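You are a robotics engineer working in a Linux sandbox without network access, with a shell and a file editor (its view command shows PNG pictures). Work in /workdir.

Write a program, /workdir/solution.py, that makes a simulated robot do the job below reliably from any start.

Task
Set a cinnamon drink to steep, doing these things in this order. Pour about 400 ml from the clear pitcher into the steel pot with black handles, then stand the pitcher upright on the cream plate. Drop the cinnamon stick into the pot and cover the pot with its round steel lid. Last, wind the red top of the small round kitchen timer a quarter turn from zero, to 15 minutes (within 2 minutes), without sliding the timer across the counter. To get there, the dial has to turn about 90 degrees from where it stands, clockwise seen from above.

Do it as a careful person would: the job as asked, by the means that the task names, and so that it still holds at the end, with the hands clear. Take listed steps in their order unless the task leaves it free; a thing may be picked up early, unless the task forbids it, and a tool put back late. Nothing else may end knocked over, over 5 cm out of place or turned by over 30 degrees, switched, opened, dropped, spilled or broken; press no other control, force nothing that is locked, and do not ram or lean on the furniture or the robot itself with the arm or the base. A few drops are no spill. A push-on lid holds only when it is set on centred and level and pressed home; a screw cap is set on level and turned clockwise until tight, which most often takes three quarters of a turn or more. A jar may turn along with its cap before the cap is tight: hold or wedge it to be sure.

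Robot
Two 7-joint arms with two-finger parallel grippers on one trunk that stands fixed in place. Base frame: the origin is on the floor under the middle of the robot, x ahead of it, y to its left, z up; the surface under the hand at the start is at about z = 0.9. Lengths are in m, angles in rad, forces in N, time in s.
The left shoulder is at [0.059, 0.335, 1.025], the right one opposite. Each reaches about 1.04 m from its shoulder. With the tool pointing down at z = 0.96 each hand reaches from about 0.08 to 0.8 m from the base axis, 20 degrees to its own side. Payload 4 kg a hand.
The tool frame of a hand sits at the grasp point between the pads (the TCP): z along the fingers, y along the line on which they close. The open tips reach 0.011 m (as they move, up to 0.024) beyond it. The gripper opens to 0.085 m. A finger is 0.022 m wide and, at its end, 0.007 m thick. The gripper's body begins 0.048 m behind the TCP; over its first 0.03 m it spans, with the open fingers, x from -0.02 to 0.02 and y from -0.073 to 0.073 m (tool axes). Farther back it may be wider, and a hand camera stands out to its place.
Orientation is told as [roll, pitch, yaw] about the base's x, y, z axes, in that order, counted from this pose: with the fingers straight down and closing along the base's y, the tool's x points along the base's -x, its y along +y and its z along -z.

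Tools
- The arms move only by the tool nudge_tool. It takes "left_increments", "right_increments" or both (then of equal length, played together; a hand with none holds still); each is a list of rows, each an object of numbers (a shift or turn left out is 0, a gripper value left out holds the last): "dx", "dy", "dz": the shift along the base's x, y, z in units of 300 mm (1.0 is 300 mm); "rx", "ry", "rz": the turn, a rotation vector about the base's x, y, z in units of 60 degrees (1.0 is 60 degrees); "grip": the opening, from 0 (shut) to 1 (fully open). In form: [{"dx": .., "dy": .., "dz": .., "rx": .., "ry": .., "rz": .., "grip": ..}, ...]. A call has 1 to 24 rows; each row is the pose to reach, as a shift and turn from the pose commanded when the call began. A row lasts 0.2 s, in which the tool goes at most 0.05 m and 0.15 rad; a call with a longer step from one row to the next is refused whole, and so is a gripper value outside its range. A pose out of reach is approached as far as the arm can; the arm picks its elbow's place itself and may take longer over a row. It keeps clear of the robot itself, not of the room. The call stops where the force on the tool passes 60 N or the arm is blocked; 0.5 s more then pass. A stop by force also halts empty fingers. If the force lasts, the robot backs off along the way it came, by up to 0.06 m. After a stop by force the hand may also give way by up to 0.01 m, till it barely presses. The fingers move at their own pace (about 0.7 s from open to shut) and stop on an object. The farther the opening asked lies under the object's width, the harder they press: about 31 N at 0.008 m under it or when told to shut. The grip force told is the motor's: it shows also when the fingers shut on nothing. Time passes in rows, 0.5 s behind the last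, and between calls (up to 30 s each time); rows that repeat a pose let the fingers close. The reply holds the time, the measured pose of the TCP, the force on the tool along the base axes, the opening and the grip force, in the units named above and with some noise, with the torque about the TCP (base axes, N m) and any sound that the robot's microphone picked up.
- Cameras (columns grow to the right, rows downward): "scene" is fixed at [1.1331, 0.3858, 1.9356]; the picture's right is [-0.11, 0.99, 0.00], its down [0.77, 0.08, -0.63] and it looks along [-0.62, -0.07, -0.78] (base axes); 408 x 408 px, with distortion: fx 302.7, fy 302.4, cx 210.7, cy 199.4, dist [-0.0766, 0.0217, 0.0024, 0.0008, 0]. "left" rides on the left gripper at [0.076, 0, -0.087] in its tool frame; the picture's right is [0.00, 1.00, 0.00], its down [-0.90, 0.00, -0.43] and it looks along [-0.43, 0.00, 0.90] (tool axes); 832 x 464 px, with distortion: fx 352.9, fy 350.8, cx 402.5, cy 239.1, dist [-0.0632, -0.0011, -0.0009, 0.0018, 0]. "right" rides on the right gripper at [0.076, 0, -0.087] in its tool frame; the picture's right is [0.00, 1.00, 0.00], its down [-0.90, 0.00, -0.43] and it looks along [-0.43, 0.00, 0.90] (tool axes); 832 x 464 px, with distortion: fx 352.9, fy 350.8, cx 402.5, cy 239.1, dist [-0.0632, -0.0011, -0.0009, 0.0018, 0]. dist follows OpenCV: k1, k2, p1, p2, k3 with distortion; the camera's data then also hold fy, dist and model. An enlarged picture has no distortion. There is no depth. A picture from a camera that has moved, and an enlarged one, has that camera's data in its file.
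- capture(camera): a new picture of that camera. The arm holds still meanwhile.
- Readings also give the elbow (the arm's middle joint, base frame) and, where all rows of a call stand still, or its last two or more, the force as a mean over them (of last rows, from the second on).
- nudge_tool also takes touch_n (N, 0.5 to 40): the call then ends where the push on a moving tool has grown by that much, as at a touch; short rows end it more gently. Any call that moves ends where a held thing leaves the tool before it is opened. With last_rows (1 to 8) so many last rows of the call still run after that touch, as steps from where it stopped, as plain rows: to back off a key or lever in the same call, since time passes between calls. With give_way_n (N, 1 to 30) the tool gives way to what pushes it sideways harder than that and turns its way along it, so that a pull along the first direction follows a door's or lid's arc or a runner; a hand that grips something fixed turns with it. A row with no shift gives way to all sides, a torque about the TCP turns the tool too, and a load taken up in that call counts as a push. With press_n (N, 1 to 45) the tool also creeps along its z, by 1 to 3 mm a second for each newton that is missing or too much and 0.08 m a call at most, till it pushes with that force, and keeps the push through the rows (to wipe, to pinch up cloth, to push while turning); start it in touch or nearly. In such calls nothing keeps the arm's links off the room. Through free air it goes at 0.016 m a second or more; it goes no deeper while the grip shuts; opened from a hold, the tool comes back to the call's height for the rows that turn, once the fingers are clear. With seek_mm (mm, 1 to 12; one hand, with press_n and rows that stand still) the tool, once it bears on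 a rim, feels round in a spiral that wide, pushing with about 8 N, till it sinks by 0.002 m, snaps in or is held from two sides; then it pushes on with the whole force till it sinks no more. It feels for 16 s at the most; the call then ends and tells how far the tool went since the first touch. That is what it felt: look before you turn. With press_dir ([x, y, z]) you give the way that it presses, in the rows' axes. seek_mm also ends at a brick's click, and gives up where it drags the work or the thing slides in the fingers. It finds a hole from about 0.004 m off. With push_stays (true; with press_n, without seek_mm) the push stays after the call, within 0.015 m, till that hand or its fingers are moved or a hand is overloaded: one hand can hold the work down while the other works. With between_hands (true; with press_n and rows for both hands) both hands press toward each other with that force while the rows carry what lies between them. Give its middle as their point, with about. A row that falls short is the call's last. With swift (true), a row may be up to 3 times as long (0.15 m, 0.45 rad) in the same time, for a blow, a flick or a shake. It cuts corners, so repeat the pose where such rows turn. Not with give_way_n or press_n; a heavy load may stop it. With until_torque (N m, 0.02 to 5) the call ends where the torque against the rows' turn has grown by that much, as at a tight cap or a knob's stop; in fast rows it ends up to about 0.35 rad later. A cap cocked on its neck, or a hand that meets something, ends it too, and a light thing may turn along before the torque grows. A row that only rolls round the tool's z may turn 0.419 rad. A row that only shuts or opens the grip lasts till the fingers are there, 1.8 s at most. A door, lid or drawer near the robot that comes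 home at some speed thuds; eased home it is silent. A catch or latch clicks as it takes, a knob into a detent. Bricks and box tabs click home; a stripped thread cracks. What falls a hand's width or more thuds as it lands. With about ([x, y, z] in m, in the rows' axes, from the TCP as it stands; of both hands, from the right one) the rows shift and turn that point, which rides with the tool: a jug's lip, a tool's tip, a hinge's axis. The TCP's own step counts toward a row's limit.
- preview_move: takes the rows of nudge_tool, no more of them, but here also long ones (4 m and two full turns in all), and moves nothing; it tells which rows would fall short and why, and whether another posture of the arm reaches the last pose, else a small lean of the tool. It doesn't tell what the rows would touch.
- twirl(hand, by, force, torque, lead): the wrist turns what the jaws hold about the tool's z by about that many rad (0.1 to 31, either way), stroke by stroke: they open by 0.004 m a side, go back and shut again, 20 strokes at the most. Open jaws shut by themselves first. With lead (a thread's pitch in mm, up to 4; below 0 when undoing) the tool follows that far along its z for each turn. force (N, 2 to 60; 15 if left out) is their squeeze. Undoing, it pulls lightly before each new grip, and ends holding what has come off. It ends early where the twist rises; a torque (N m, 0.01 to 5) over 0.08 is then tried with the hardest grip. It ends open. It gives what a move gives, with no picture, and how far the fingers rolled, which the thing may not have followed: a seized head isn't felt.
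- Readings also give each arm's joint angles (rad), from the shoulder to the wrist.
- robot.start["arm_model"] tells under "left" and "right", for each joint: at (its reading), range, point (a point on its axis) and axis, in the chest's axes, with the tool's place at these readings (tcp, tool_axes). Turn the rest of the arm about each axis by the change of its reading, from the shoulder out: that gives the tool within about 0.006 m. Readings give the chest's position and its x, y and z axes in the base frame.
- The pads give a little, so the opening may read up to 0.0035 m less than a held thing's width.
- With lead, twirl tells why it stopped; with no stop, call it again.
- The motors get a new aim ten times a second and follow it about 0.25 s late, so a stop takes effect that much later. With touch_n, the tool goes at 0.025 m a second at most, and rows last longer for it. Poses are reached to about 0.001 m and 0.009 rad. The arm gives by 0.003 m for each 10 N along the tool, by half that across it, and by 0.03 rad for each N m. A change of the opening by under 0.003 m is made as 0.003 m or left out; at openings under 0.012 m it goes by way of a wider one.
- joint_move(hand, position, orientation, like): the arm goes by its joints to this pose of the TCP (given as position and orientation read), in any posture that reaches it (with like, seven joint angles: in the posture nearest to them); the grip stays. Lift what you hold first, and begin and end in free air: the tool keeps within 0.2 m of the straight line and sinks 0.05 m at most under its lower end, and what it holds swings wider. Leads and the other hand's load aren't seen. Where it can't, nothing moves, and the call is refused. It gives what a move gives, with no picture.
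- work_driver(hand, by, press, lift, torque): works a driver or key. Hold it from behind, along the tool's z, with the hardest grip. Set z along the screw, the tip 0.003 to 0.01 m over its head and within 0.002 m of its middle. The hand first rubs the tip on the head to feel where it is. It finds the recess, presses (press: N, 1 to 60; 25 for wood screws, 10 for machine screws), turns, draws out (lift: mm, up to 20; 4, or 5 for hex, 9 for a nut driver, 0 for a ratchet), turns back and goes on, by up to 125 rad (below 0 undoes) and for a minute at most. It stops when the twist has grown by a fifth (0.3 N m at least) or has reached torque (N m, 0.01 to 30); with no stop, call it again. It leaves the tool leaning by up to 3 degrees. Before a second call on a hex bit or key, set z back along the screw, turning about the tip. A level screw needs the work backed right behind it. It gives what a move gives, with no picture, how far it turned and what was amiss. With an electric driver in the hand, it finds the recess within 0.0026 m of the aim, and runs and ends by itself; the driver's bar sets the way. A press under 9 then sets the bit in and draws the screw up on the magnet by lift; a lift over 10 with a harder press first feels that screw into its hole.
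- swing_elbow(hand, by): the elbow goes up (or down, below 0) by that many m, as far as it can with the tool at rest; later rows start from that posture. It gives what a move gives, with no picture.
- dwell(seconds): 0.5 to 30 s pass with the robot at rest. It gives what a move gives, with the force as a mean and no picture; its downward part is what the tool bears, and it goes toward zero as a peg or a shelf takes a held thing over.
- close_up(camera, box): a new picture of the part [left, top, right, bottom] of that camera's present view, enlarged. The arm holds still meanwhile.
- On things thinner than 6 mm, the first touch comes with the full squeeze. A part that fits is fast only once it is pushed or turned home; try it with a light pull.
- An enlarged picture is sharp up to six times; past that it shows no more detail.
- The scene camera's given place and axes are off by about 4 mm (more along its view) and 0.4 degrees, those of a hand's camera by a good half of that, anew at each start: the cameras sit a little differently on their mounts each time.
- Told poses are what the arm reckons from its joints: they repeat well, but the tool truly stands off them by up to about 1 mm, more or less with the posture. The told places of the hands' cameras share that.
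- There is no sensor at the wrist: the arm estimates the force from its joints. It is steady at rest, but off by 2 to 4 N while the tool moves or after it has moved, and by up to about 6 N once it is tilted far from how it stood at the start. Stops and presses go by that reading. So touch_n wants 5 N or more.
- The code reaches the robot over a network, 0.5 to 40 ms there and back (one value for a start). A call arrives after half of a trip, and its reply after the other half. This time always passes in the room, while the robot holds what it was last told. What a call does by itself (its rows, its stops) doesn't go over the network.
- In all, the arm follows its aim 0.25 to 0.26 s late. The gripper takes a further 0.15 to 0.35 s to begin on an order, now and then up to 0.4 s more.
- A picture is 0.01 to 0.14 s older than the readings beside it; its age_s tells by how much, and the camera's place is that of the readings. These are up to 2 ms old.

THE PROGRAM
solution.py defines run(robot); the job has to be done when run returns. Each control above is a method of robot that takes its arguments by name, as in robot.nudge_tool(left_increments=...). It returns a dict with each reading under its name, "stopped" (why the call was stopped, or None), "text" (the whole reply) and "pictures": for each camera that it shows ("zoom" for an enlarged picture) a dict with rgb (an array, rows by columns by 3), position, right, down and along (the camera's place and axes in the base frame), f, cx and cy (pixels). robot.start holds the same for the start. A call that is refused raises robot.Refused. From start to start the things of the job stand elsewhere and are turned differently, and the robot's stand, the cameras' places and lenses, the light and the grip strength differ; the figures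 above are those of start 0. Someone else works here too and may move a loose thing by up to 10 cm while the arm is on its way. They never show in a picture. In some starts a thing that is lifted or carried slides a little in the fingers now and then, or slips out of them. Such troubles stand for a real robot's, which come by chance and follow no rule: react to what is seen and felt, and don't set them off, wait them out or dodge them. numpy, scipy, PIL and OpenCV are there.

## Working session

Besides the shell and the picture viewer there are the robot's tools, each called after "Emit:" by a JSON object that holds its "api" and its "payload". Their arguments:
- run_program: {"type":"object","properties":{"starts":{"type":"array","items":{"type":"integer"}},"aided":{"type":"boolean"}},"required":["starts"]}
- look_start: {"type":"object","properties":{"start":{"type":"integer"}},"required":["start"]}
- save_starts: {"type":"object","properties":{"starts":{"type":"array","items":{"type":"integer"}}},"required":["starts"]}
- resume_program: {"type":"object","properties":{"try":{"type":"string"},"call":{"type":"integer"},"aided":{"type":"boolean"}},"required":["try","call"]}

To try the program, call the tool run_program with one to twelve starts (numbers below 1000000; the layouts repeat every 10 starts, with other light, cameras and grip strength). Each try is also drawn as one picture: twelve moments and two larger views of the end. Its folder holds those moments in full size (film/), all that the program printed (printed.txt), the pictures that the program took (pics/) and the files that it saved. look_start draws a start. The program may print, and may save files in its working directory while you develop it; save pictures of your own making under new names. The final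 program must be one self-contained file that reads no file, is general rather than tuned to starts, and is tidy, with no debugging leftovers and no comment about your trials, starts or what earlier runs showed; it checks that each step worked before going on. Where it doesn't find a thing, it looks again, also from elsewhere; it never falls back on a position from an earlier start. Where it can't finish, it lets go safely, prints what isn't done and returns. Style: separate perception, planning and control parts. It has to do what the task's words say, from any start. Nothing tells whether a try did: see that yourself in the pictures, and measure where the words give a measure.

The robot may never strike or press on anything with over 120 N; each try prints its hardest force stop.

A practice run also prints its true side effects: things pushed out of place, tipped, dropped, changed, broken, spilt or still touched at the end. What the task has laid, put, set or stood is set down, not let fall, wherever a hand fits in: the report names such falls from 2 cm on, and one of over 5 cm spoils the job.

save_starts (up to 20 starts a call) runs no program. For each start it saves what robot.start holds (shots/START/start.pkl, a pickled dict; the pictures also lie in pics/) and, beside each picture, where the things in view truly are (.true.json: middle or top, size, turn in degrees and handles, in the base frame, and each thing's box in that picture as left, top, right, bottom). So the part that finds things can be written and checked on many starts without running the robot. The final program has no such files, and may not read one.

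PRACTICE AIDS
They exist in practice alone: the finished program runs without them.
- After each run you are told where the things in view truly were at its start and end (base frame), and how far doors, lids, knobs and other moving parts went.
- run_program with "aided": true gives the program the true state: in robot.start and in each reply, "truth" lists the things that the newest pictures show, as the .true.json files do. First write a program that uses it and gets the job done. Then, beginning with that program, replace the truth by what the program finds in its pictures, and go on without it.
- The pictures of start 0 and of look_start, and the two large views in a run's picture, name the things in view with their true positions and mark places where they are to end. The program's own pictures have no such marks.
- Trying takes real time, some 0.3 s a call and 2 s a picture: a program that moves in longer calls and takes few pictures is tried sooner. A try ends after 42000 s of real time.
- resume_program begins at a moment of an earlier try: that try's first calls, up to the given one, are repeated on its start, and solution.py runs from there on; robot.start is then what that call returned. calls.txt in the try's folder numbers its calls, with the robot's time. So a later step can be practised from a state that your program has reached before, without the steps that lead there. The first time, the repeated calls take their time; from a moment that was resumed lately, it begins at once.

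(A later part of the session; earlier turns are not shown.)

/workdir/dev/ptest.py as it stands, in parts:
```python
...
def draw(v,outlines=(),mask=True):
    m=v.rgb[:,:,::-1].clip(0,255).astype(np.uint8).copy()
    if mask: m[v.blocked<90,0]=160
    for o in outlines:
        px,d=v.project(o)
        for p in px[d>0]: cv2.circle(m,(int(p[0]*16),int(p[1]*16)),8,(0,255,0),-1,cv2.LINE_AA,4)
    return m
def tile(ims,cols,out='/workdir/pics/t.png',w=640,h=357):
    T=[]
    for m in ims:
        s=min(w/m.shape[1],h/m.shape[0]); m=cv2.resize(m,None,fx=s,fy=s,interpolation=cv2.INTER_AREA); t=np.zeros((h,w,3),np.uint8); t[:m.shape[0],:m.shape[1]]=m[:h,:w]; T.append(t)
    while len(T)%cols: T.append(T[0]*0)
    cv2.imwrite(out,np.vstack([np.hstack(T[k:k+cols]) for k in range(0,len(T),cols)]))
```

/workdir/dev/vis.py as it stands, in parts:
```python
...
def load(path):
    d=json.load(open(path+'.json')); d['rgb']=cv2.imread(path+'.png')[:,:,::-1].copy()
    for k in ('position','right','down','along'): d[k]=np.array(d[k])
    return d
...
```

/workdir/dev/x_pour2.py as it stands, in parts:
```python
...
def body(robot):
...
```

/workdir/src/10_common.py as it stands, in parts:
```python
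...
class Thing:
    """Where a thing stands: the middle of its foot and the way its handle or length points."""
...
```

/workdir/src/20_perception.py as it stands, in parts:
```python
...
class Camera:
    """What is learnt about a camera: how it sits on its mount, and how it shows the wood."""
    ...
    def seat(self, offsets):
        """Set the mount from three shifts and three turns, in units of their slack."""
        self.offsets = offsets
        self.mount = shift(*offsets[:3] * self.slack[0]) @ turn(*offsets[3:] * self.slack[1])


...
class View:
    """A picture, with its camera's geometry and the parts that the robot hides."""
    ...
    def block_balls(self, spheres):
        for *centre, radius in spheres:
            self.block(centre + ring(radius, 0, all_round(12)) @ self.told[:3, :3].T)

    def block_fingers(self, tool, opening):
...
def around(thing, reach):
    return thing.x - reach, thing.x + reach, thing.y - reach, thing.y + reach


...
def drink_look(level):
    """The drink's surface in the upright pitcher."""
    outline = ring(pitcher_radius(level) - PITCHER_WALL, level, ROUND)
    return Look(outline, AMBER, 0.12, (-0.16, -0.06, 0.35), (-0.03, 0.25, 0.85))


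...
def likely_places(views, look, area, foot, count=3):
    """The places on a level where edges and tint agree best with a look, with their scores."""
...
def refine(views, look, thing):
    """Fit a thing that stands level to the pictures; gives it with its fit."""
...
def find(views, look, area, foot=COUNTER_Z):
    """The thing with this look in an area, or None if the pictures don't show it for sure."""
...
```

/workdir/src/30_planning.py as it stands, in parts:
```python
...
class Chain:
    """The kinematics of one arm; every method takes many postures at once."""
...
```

```bash
cd /workdir; for s in 26 36 46 56 66 76 86 96 106 116 126 136; do echo == $s; grep -v '^Thing\|^hover\|^pot Thing\|^pot None\|!!' runs/016_start$s/log.txt | sed 's/ F \[.*\] tooltilt/ tool/' | cut -c1-170 | tail -16; done
```

```text
== 26
variant 6 (0.08, 4.5, 73, 0, 0)
Traceback (most recent call last):
  File "solution.py", line 1165, in devrun
    try: body(Proxy(robot))
         ~~~~^^^^^^^^^^^^^^
  File "solution.py", line 1185, in body
    th=find([v],drink_look(J.level),around(old,0.2)); print('hover',th,old,tr('pitcher')); th.yaw=old.yaw; R.things['pitcher']=th
                                                                                           ^^^^^^
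AttributeError: 'NoneType' object has no attribute 'yaw' and no __dict__ for setting new attributes
== 36
variant 11 (0.018, 8, 74, 0, 0)
Traceback (most recent call last):
  File "solution.py", line 1165, in devrun
    try: body(Proxy(robot))
         ~~~~^^^^^^^^^^^^^^
  File "solution.py", line 1185, in body
    th=find([v],drink_look(J.level),around(old,0.2)); print('hover',th,old,tr('pitcher')); th.yaw=old.yaw; R.things['pitcher']=th
                                                                                           ^^^^^^
AttributeError: 'NoneType' object has no attribute 'yaw' and no __dict__ for setting new attributes
== 46
variant 3 (0.05, 4.5, 73, 0, 0)
closed 0.004 29.8
up0 70.7 op 0.004 tool 0.2 ([0.344, 0.11, 1.043], 1.0, 2, [0.94, 1.147])
pour 1.863226048436658 140.0 0 [-0.03  0.13  0.02]
pot 81.4 op 0.0036 tool 46.0 ([0.674, 0.325, 1.058], 83.0, 47, [0.924, 1.193])
rows 23 lip z [1.0482, 1.0385, 1.0302]
peak 86.8 op 0.004 tool 73.1 ([0.669, 0.328, 1.07], 66.0, 74, [0.955, 1.184])
back 89.5 op 0.0036 tool 46.4 ([0.674, 0.326, 1.059], 83.0, 47, [0.925, 1.193])
plate 99.9 op 0.0032 tool 0.3 ([0.562, 0.138, 1.037], 32.0, 3, [0.934, 1.14])
True 0.0048000000000001375
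clear 110.1 op 0.03 tool 0.2 ([0.563, 0.137, 1.005], 30.0, 0, [0.905, 1.105])
after (Thing(x=0.5790820707217189, y=0.14689534835494295, z=0.905, yaw=0.0), 0.06712362901030347) 411.463467803078
== 56
variant 7 (0.08, 8, 74, 0, 0)
closed 0.0038 40.1
up0 71.0 op 0.0038 tool 0.2 ([0.344, 0.111, 1.043], 1.0, 2, [0.94, 1.146])
pour 2.0175832723005453 140.0 0 [-0.03  0.13  0.02]
pot 81.8 op 0.0038 tool 45.9 ([0.65, 0.344, 1.088], 83.0, 47, [0.954, 1.222])
rows 16 lip z [1.0677, 1.0525, 1.0393]
peak 85.6 op 0.0038 tool 74.1 ([0.647, 0.348, 1.08], 64.0, 75, [0.967, 1.193])
back 87.7 op 0.0038 tool 46.7 ([0.651, 0.343, 1.089], 82.0, 48, [0.955, 1.223])
plate 100.4 op 0.0038 tool 0.2 ([0.559, 0.145, 1.038], 10.0, 2, [0.935, 1.14])
True 0.0031000000000001027
clear 110.4 op 0.0301 tool 0.0 ([0.558, 0.144, 1.005], 10.0, 0, [0.905, 1.105])
after (Thing(x=0.5777868143045599, y=0.1502989644680769, z=0.905, yaw=0.0), 0.06598905017189874) 415.93190600718845
== 66
variant 8 (0.08, 16, 75, 0, 0)
closed 0.0029 26.3
up0 71.1 op 0.0029 tool 0.4 ([0.344, 0.111, 1.044], 1.0, 3, [0.939, 1.148])
pour 2.0199683326245776 140.0 0 [-0.03  0.13  0.02]
pot 82.2 op 0.0029 tool 45.8 ([0.655, 0.343, 1.085], 85.0, 47, [0.95, 1.219])
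rows 10 lip z [1.0677, 1.0525, 1.0393]
peak 84.8 op 0.0029 tool 74.8 ([0.65, 0.348, 1.079], 65.0, 76, [0.966, 1.192])
back 86.8 op 0.0029 tool 46.4 ([0.655, 0.343, 1.086], 85.0, 47, [0.951, 1.22])
plate 99.4 op 0.0029 tool 0.3 ([0.558, 0.144, 1.032], 13.0, 3, [0.928, 1.135])
True 0.008599999999999941
clear 108.5 op 0.0299 tool 0.2 ([0.558, 0.143, 1.005], 13.0, 0, [0.905, 1.105])
after (Thing(x=0.5752954745903018, y=0.14892114890887037, z=0.905, yaw=0.0), 0.06674420829380204) 401.42156517309274
== 76
Traceback (most recent call last):
  File "solution.py", line 1165, in devrun
    try: body(Proxy(robot))
         ~~~~^^^^^^^^^^^^^^
  File "solution.py", line 1215, in body
    L.set_grip(0.03); L.move(shift(z=0.07)@L.aim); shots('clear',2)
                      ~~~~~~^^^^^^^^^^^^^^^^^^^^^
  File "solution.py", line 1021, in move
    self.run([self.chain.to_polar(pose)], pace, grip)
    ~~~~~~~~^^^^^^^^^^^^^^^^^^^^^^^^^^^^^^^^^^^^^^^^^
  File "solution.py", line 1018, in run
    self.nudge(poses, grip)
    ~~~~~~~~~~^^^^^^^^^^^^^
  File "solution.py", line 998, in nudge
    raise Trouble(f"the {self.side} arm fell short of its pose")
<run_path>.Trouble: the left arm fell short of its pose
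== 86
variant 10 (0.045, 8, 74, 0, 0.05)
closed 0.0036 30.1
up0 70.1 op 0.0036 tool 0.7 ([0.344, 0.111, 1.043], 2.0, 3, [0.939, 1.147])
pour 2.788076710630892 130.0 0.05 [-0.1   0.    0.02]
pot 79.5 op 0.0036 tool 45.8 ([0.607, 0.279, 1.09], 74.0, 47, [0.956, 1.224])
rows 16 lip z [1.0668, 1.0497, 1.0348]
peak 83.3 op 0.0036 tool 73.8 ([0.604, 0.284, 1.074], 56.0, 75, [0.961, 1.188])
back 85.3 op 0.0036 tool 46.5 ([0.608, 0.278, 1.09], 73.0, 48, [0.956, 1.224])
plate 95.0 op 0.0036 tool 0.0 ([0.562, 0.139, 1.037], 31.0, 3, [0.934, 1.14])
True 0.0023999999999999577
clear 105.1 op 0.03 tool 0.1 ([0.562, 0.138, 1.005], 30.0, 0, [0.905, 1.105])
after (Thing(x=0.5789885130988797, y=0.14987666322943247, z=0.905, yaw=0.0), 0.0684875368233652) 395.98594300610796
== 96
variant 0 (0.03, 4.5, 73, 0, 0)
closed 0.0036 22.8
up0 69.8 op 0.0036 tool 0.6 ([0.344, 0.111, 1.044], 2.0, 3, [0.94, 1.148])
pour 2.124280494733808 130.0 0 [-0.1   0.    0.02]
pot 79.6 op 0.0029 tool 45.8 ([0.665, 0.29, 1.037], 75.0, 47, [0.903, 1.172])
rows 23 lip z [1.0358, 1.0297, 1.0245]
peak 85.0 op 0.0029 tool 73.1 ([0.662, 0.293, 1.063], 57.0, 74, [0.947, 1.178])
back 87.2 op 0.0029 tool 46.2 ([0.665, 0.288, 1.038], 75.0, 47, [0.903, 1.172])
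plate 96.5 op 0.0029 tool 0.2 ([0.569, 0.133, 1.034], 52.0, 3, [0.931, 1.137])
True 0.007000000000000117
clear 106.0 op 0.0299 tool 0.0 ([0.571, 0.131, 1.005], 51.0, 0, [0.905, 1.105])
after (Thing(x=0.5837672973545759, y=0.14785338392250355, z=0.905, yaw=0.0), 0.06705239389288314) 406.00275889074453
== 106
variant 2 (0.03, 16, 75, 0, 0)
closed 0.0032 32.2
up0 70.0 op 0.0032 tool 0.9 ([0.345, 0.113, 1.043], 1.0, 3, [0.938, 1.148])
pour 2.1418328207936788 130.0 0 [-0.1   0.    0.02]
pot 80.9 op 0.0032 tool 45.8 ([0.666, 0.292, 1.04], 75.0, 47, [0.906, 1.175])
rows 10 lip z [1.0358, 1.0297, 1.0245]
peak 83.7 op 0.0032 tool 74.9 ([0.662, 0.297, 1.067], 54.0, 76, [0.955, 1.18])
back 85.7 op 0.0032 tool 46.2 ([0.666, 0.291, 1.041], 74.0, 47, [0.906, 1.176])
plate 96.3 op 0.0028 tool 0.3 ([0.571, 0.133, 1.031], 52.0, 2, [0.927, 1.135])
True 0.010800000000000143
clear 105.2 op 0.03 tool 0.3 ([0.57, 0.13, 1.005], 53.0, 0, [0.905, 1.105])
after (Thing(x=0.5815349916966703, y=0.14616896723508138, z=0.905, yaw=0.0), 0.06527175106882437) 423.1867036200462
== 116
variant 4 (0.05, 8, 74, 0, 0)
Traceback (most recent call last):
  File "solution.py", line 1165, in devrun
    try: body(Proxy(robot))
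         ~~~~^^^^^^^^^^^^^^
  File "solution.py", line 1185, in body
    th=find([v],drink_look(J.level),around(old,0.2)); print('hover',th,old,tr('pitcher')); th.yaw=old.yaw; R.things['pitcher']=th
                                                                                           ^^^^^^
AttributeError: 'NoneType' object has no attribute 'yaw' and no __dict__ for setting new attributes
== 126
variant 1 (0.03, 8, 74, 0, 0)
closed 0.0041 35.9
up0 71.8 op 0.0041 tool 0.7 ([0.345, 0.11, 1.044], 0.0, 3, [0.939, 1.148])
pour 2.1351562719567636 130.0 0 [-0.1   0.    0.02]
pot 81.7 op 0.0041 tool 45.9 ([0.662, 0.291, 1.039], 72.0, 47, [0.905, 1.173])
rows 16 lip z [1.0358, 1.0297, 1.0245]
peak 85.6 op 0.0041 tool 74.0 ([0.659, 0.295, 1.065], 54.0, 75, [0.952, 1.178])
back 87.8 op 0.0041 tool 46.5 ([0.663, 0.29, 1.04], 72.0, 47, [0.906, 1.174])
plate 98.0 op 0.0041 tool 0.2 ([0.569, 0.133, 1.038], 50.0, 2, [0.936, 1.14])
True 0.0028000000000001357
clear 108.0 op 0.0299 tool 0.1 ([0.568, 0.131, 1.005], 49.0, 0, [0.905, 1.105])
after (Thing(x=0.5814063818592202, y=0.14658548814529324, z=0.905, yaw=0.0), 0.06566817547455689) 418.9649931863839
== 136
variant 9 (0.05, 16, 71.5, 2, 0)
closed 0.0029 25.0
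up0 70.3 op 0.0029 tool 0.7 ([0.343, 0.113, 1.043], 3.0, 3, [0.939, 1.148])
pour 1.8619265535069665 140.0 0 [-0.03  0.13  0.02]
pot 81.0 op 0.0029 tool 45.8 ([0.676, 0.324, 1.057], 84.0, 47, [0.923, 1.192])
rows 19 lip z [1.0482, 1.0385, 1.0302]
peak 85.5 op 0.0029 tool 71.8 ([0.674, 0.327, 1.068], 67.0, 73, [0.951, 1.185])
back 87.5 op 0.0029 tool 46.5 ([0.677, 0.324, 1.059], 84.0, 47, [0.924, 1.194])
plate 98.3 op 0.0029 tool 0.3 ([0.564, 0.136, 1.035], 32.0, 3, [0.931, 1.139])
True 0.006900000000000128
clear 107.7 op 0.0299 tool 0.3 ([0.563, 0.133, 1.005], 33.0, 0, [0.905, 1.105])
after (Thing(x=0.5770068041280996, y=0.14550565074003166, z=0.905, yaw=0.0), 0.06695576000026983) 406.51569309673226
```

```bash
cd /workdir; nproc; uptime; for s in 26 36 46 56 66 76 86 96 106 116 126 136; do echo -n "$s: "; stat -c '%y' runs/016_start$s/solution.py runs/016_start$s/log.pkl runs/016_start$s | cut -c12-19 | tr '\n' ' '; python3 - <<E
import pickle,collections
d=pickle.load(open('runs/016_start$s/log.pkl','rb')); T=collections.OrderedDict()
for k,c,t,g in d['real']: T[g]=T.get(g,0)+t
print({k:round(v) for k,v in T.items()})
E
done; python3 - <<E
import pickle,collections
d=pickle.load(open('runs/016_start56/log.pkl','rb'))
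print([x for x in d['real'] if x[2]>5])
E
ps aux --sort=-%cpu | head -8
```

```text
2
 09:53:05 up  9:41,  0 users,  load average: 0.00, 0.00, 0.00
26: 04:07:32 04:09:18 04:09:28 {'start': 85, 'hover': 1}
36: 04:08:01 04:09:46 04:09:56 {'start': 87, 'hover': 2}
46: 04:07:05 05:28:19 05:30:20 {'start': 88, 'hover': 7, 'closed': 5, 'up0': 2, 'carry': 339, 'pot': 12, 'pour': 1017, 'peak': 22, 'back': 513, 'carry2': 1053, 'plate': 1027, 'clear': 765, 'spill': 6}
56: 04:07:32 05:28:20 05:30:21 {'start': 86, 'hover': 8, 'closed': 5, 'up0': 3, 'carry': 348, 'pot': 16, 'pour': 686, 'peak': 42, 'back': 442, 'carry2': 1333, 'plate': 1005, 'clear': 844, 'spill': 9}
66: 04:07:59 05:22:58 05:27:56 {'start': 87, 'hover': 8, 'closed': 5, 'up0': 4, 'carry': 400, 'pot': 12, 'pour': 369, 'peak': 36, 'back': 485, 'carry2': 1345, 'plate': 929, 'clear': 790, 'spill': 12}
76: 04:07:32 04:59:34 05:05:49 {'start': 85, 'hover': 8, 'closed': 5, 'up0': 3, 'carry': 229, 'pot': 9, 'pour': 446, 'peak': 25, 'back': 450, 'carry2': 962, 'plate': 880}
86: 04:08:00 05:22:30 05:27:39 {'start': 85, 'hover': 8, 'closed': 5, 'up0': 4, 'carry': 267, 'pot': 14, 'pour': 700, 'peak': 36, 'back': 446, 'carry2': 1015, 'plate': 1049, 'clear': 811, 'spill': 14}
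96: 04:07:05 05:23:36 05:28:20 {'start': 85, 'hover': 6, 'closed': 5, 'up0': 2, 'carry': 192, 'pot': 20, 'pour': 999, 'peak': 40, 'back': 456, 'carry2': 935, 'plate': 975, 'clear': 837, 'spill': 18}
106: 04:07:05 05:20:30 05:25:57 {'start': 87, 'hover': 7, 'closed': 4, 'up0': 2, 'carry': 426, 'pot': 4, 'pour': 394, 'peak': 45, 'back': 485, 'carry2': 1120, 'plate': 940, 'clear': 855, 'spill': 17}
116: 04:07:30 04:09:18 04:09:28 {'start': 86, 'hover': 1}
126: 04:07:05 05:27:10 05:29:44 {'start': 85, 'hover': 7, 'closed': 4, 'up0': 2, 'carry': 453, 'pot': 22, 'pour': 720, 'peak': 51, 'back': 437, 'carry2': 1034, 'plate': 1031, 'clear': 922, 'spill': 19}
136: 04:07:59 05:24:14 05:28:35 {'start': 84, 'hover': 8, 'closed': 5, 'up0': 3, 'carry': 338, 'pot': 4, 'pour': 802, 'peak': 27, 'back': 408, 'carry2': 1099, 'plate': 955, 'clear': 810, 'spill': 14}
[('joint_move', 7.7, 9.6, 'start'), ('joint_move', 16.1, 10.1, 'start'), ('nudge_tool', 20.5, 5.5, 'start'), ('nudge_tool', 24.5, 5.1, 'start'), ('nudge_tool', 29.1, 5.5, 'start'), ('nudge_tool', 35.2, 5.4, 'start'), ('nudge_tool', 41.4, 5.6, 'start'), ('nudge_tool', 50.8, 6.3, 'start'), ('nudge_tool', 64.6, 15.9, 'start'), ('nudge_tool', 77.9, 10.5, 'carry'), ('nudge_tool', 81.8, 334.2, 'carry'), ('close_up', None, 6.3, 'pot'), ('capture', None, 5.1, 'pot'), ('nudge_tool', 85.6, 686.5, 'pour'), ('close_up', None, 14.6, 'peak'), ('close_up', None, 13.4, 'peak'), ('capture', None, 13.6, 'peak'), ('nudge_tool', 87.7, 417.7, 'back'), ('close_up', None, 8.1, 'back'), ('close_up', None, 8.6, 'back'), ('capture', None, 7.7, 'back'), ('nudge_tool', 90.0, 259.1, 'carry2'), ('nudge_tool', 91.6, 195.3, 'carry2'), ('nudge_tool', 96.6, 609.2, 'carry2'), ('nudge_tool', 98.9, 269.3, 'carry2'), ('dwell', 100.4, 181.0, 'plate'), ('close_up', None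, 5.7, 'plate'), ('close_up', None, 9.0, 'plate'), ('capture', None, 7.2, 'plate'), ('nudge_tool', 101.7, 137.7, 'plate'), ('nudge_tool', 104.2, 286.2, 'plate'), ('nudge_tool', 105.5, 139.2, 'plate'), ('nudge_tool', 107.9, 238.8, 'plate'), ('dwell', 110.4, 264.8, 'clear'), ('close_up', None, 6.2, 'clear'), ('close_up', None, 5.3, 'clear'), ('capture', None, 5.9, 'clear'), ('close_up', None, 6.2, 'clear'), ('close_up', None, 5.8, 'clear'), ('nudge_tool', 116.4, 550.1, 'clear')]
USER       PID %CPU %MEM    VSZ   RSS TTY      STAT START   TIME COMMAND
agent     4518  0.5  0.0   5760  2868 ?        S    09:53   0:00 bash /dev/fd/3
root         1  0.2  0.3  65168 13336 ?        S<Ll 00:11   1:18 /process_api --firecracker-init --addr 0.0.0.0:2024 --max-ws-buffer-size 32768 --block-local-connections --log-vsock-port 5002 --control-vsock-port 5001 --listen-vsock-port 2024 --tcp-readiness-only --auth-required
root      4378  0.0  0.0      0     0 ?        I    09:51   0:00 [kworker/0:1-events]
root        15  0.0  0.0      0     0 ?        I    00:11   0:01 [rcu_preempt]
root        41  0.0  0.0      0     0 ?        S    00:11   0:01 [kcompactd0]
root      4115  0.0  0.0      0     0 ?        I    08:16   0:00 [kworker/0:2-cgroup_pidlist_destroy]
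```

```bash
cd /workdir
cat > dev/lg.py <<'E'
exec(open('/workdir/dev/ptest.py').read())
def load(d):
    D=pickle.load(open(glob.glob(f'/workdir/runs/{d}')[0]+'/log.pkl','rb')); st=D['start']
    C={s:Chain(st,s) for s in('left','right')}
    cams=dict(left=Camera((0.002,0.005)),right=Camera((0.002,0.005)),scene=Camera((0.004,0.007)))
    for n,(o,w) in D['log'][-1]['cams'].items(): cams[n].seat(o); cams[n].wood=w
    V=[]
    for e in D['log']:
        v=View(e['pic'],cams[e['cam']]); v.name=e['cam']; v.tag=e['tag']; v.e=e
        for s,(q,P,o) in e['arms'].items():
            if s==e['cam']: v.block_fingers(P,o)
            else:
                c,r=C[s].body(q[None]); v.block_balls(np.c_[c[0],r])
        v.block_balls(e['hiding']); V.append(v)
    return V,D
def raw(v): return np.ascontiguousarray(np.asarray(v.e['pic']['rgb'])[:,:,::-1]).astype(np.uint8)
def lab(m,t):
    m=m.copy(); cv2.putText(m,str(t),(5,int(m.shape[0]*.06)+8),0,m.shape[0]/700+.2,(0,255,0),2); return m
E
cat > /tmp/f.py <<'E'
exec(open('/workdir/dev/lg.py').read())
ims=[]
for s in (96,126,106,46,136,86,56,66):
    V,D=load(f'016_start{s}')
    ims.append(lab(raw([v for v in V if v.tag=='spill' and v.name=='scene'][0]),s))
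tile(ims,4,'/tmp/a.png',500,500)
ims=[]
for s in (96,126,106,46,136,86,56,66):
    V,D=load(f'016_start{s}')
    ims.append(lab(raw([v for v in V if v.tag=='peak' and v.name=='right'][0]),s))
tile(ims,4,'/tmp/b.png',500,500)
E
python3 /tmp/f.py
```

```text
(no output)
```

View /tmp/a.png

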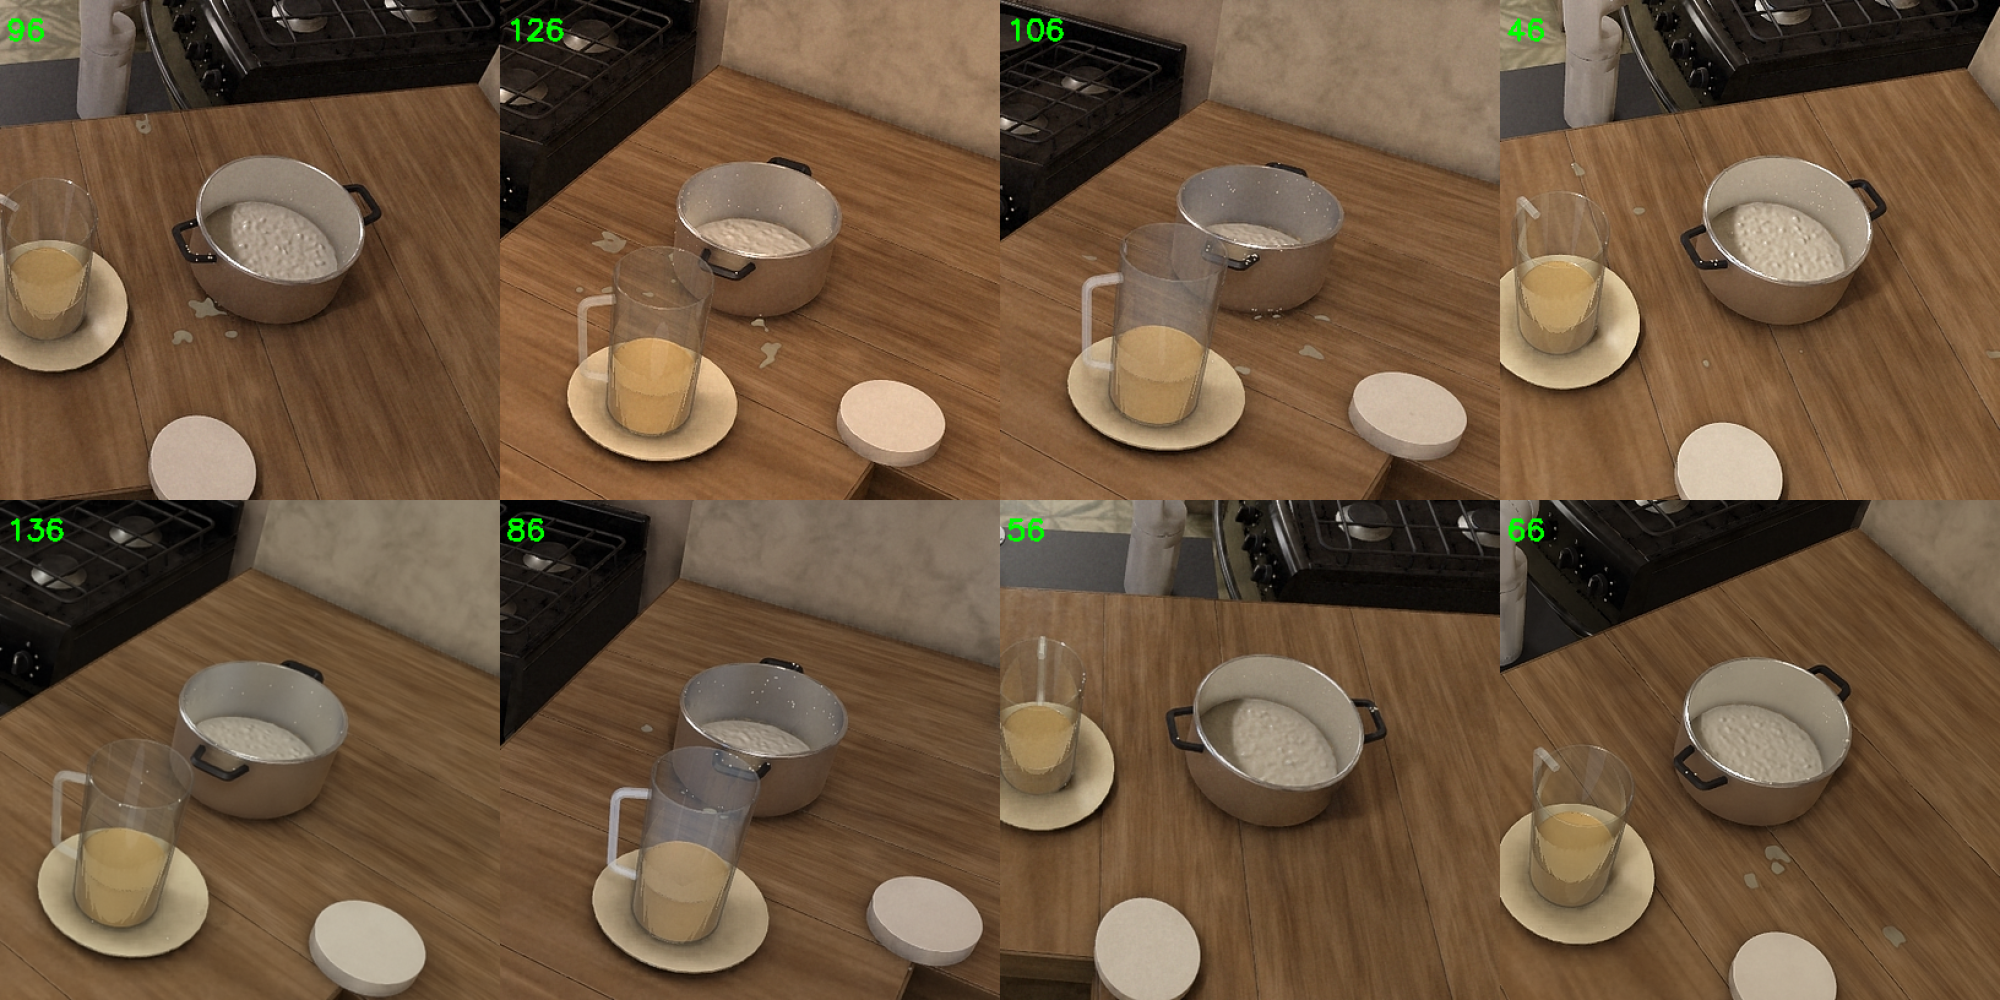

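View /tmp/b.png

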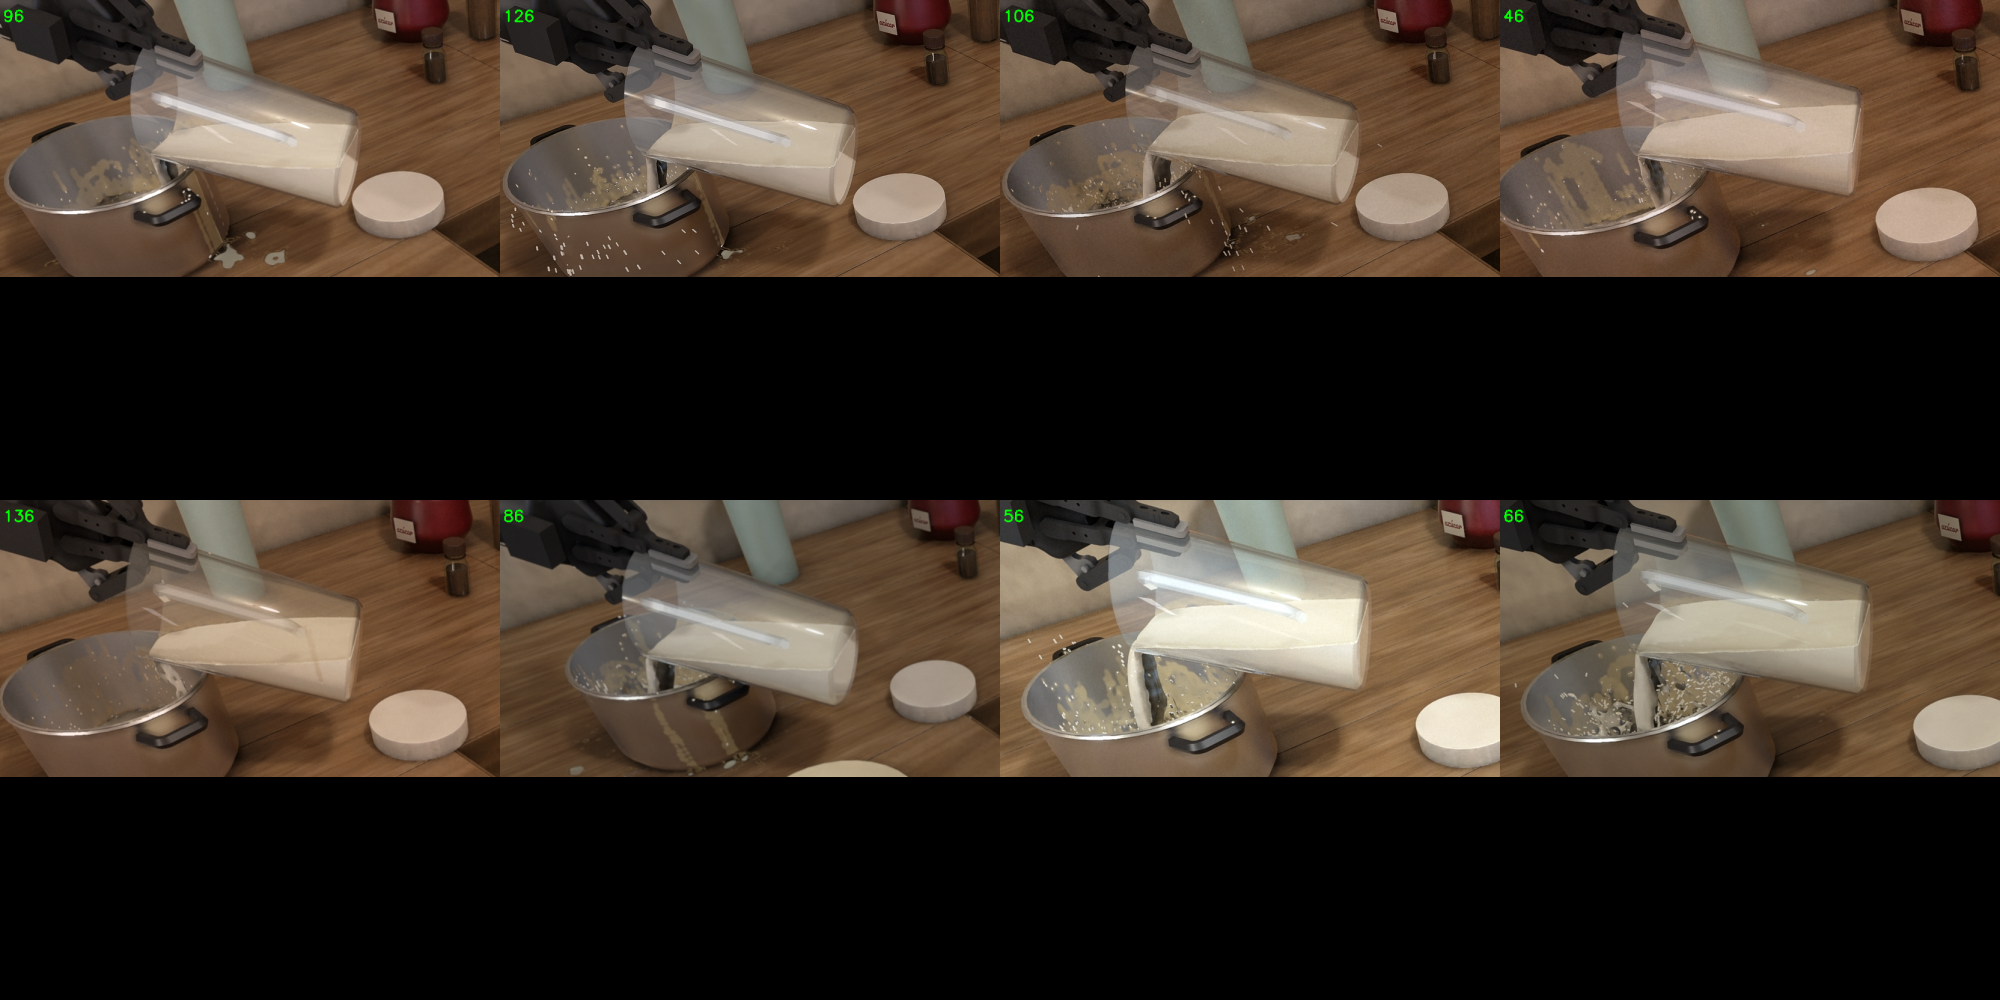

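```bash
cd /workdir
cat > /tmp/f.py <<'E'
exec(open('/workdir/dev/lg.py').read())
ims=[]
for s in (26,36,116):
    V,D=load(f'016_start{s}'); v=[v for v in V if v.tag=='hover'][0]; ims.append(lab(draw(v),s))
    th=Thing(0.3685,0.113); lk=drink_look(0.1193)
    print(s,[(round(sc,2),t.xy) for sc,t in likely_places([v],lk,around(th,0.2),0.9)], refine([v],lk,th))
V,D=load('016_start106')
for t in ('up0','pot','plate'):
    ims+=[lab(raw(v),t+v.name) for v in V if v.tag==t]
tile(ims,3,'/tmp/a.png',620,360)
E
python3 /tmp/f.py
```

```text
26 [(np.float64(0.47), array([0.365, 0.117])), (np.float64(0.23), array([0.337, 0.129])), (np.float64(0.2), array([0.393, 0.129]))] (Thing(x=np.float64(0.3668711169254488), y=np.float64(0.11353918329659154), z=0.9, yaw=np.float64(4.662716307126567e-13)), Fit(values=array([0.367, 0.114, 0.   ]), sight=np.float64(0.890625), support=np.float64(0.5964912280701754)))
36 [(np.float64(0.46), array([0.365, 0.121])), (np.float64(0.24), array([0.337, 0.133])), (np.float64(0.2), array([0.393, 0.133]))] (Thing(x=np.float64(0.3672964509976717), y=np.float64(0.11393005428125691), z=0.9, yaw=np.float64(-1.7260772933210242e-12)), Fit(values=array([ 0.367,  0.114, -0.   ]), sight=np.float64(0.890625), support=np.float64(0.631578947368421)))
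116 [(np.float64(0.48), array([0.365, 0.121])), (np.float64(0.21), array([0.337, 0.133])), (np.float64(0.2), array([0.381, 0.149]))] (Thing(x=np.float64(0.3661321759379098), y=np.float64(0.11395136670190668), z=0.9, yaw=np.float64(-1.4382253388244102e-12)), Fit(values=array([ 0.366,  0.114, -0.   ]), sight=np.float64(0.875), support=np.float64(0.625)))
```

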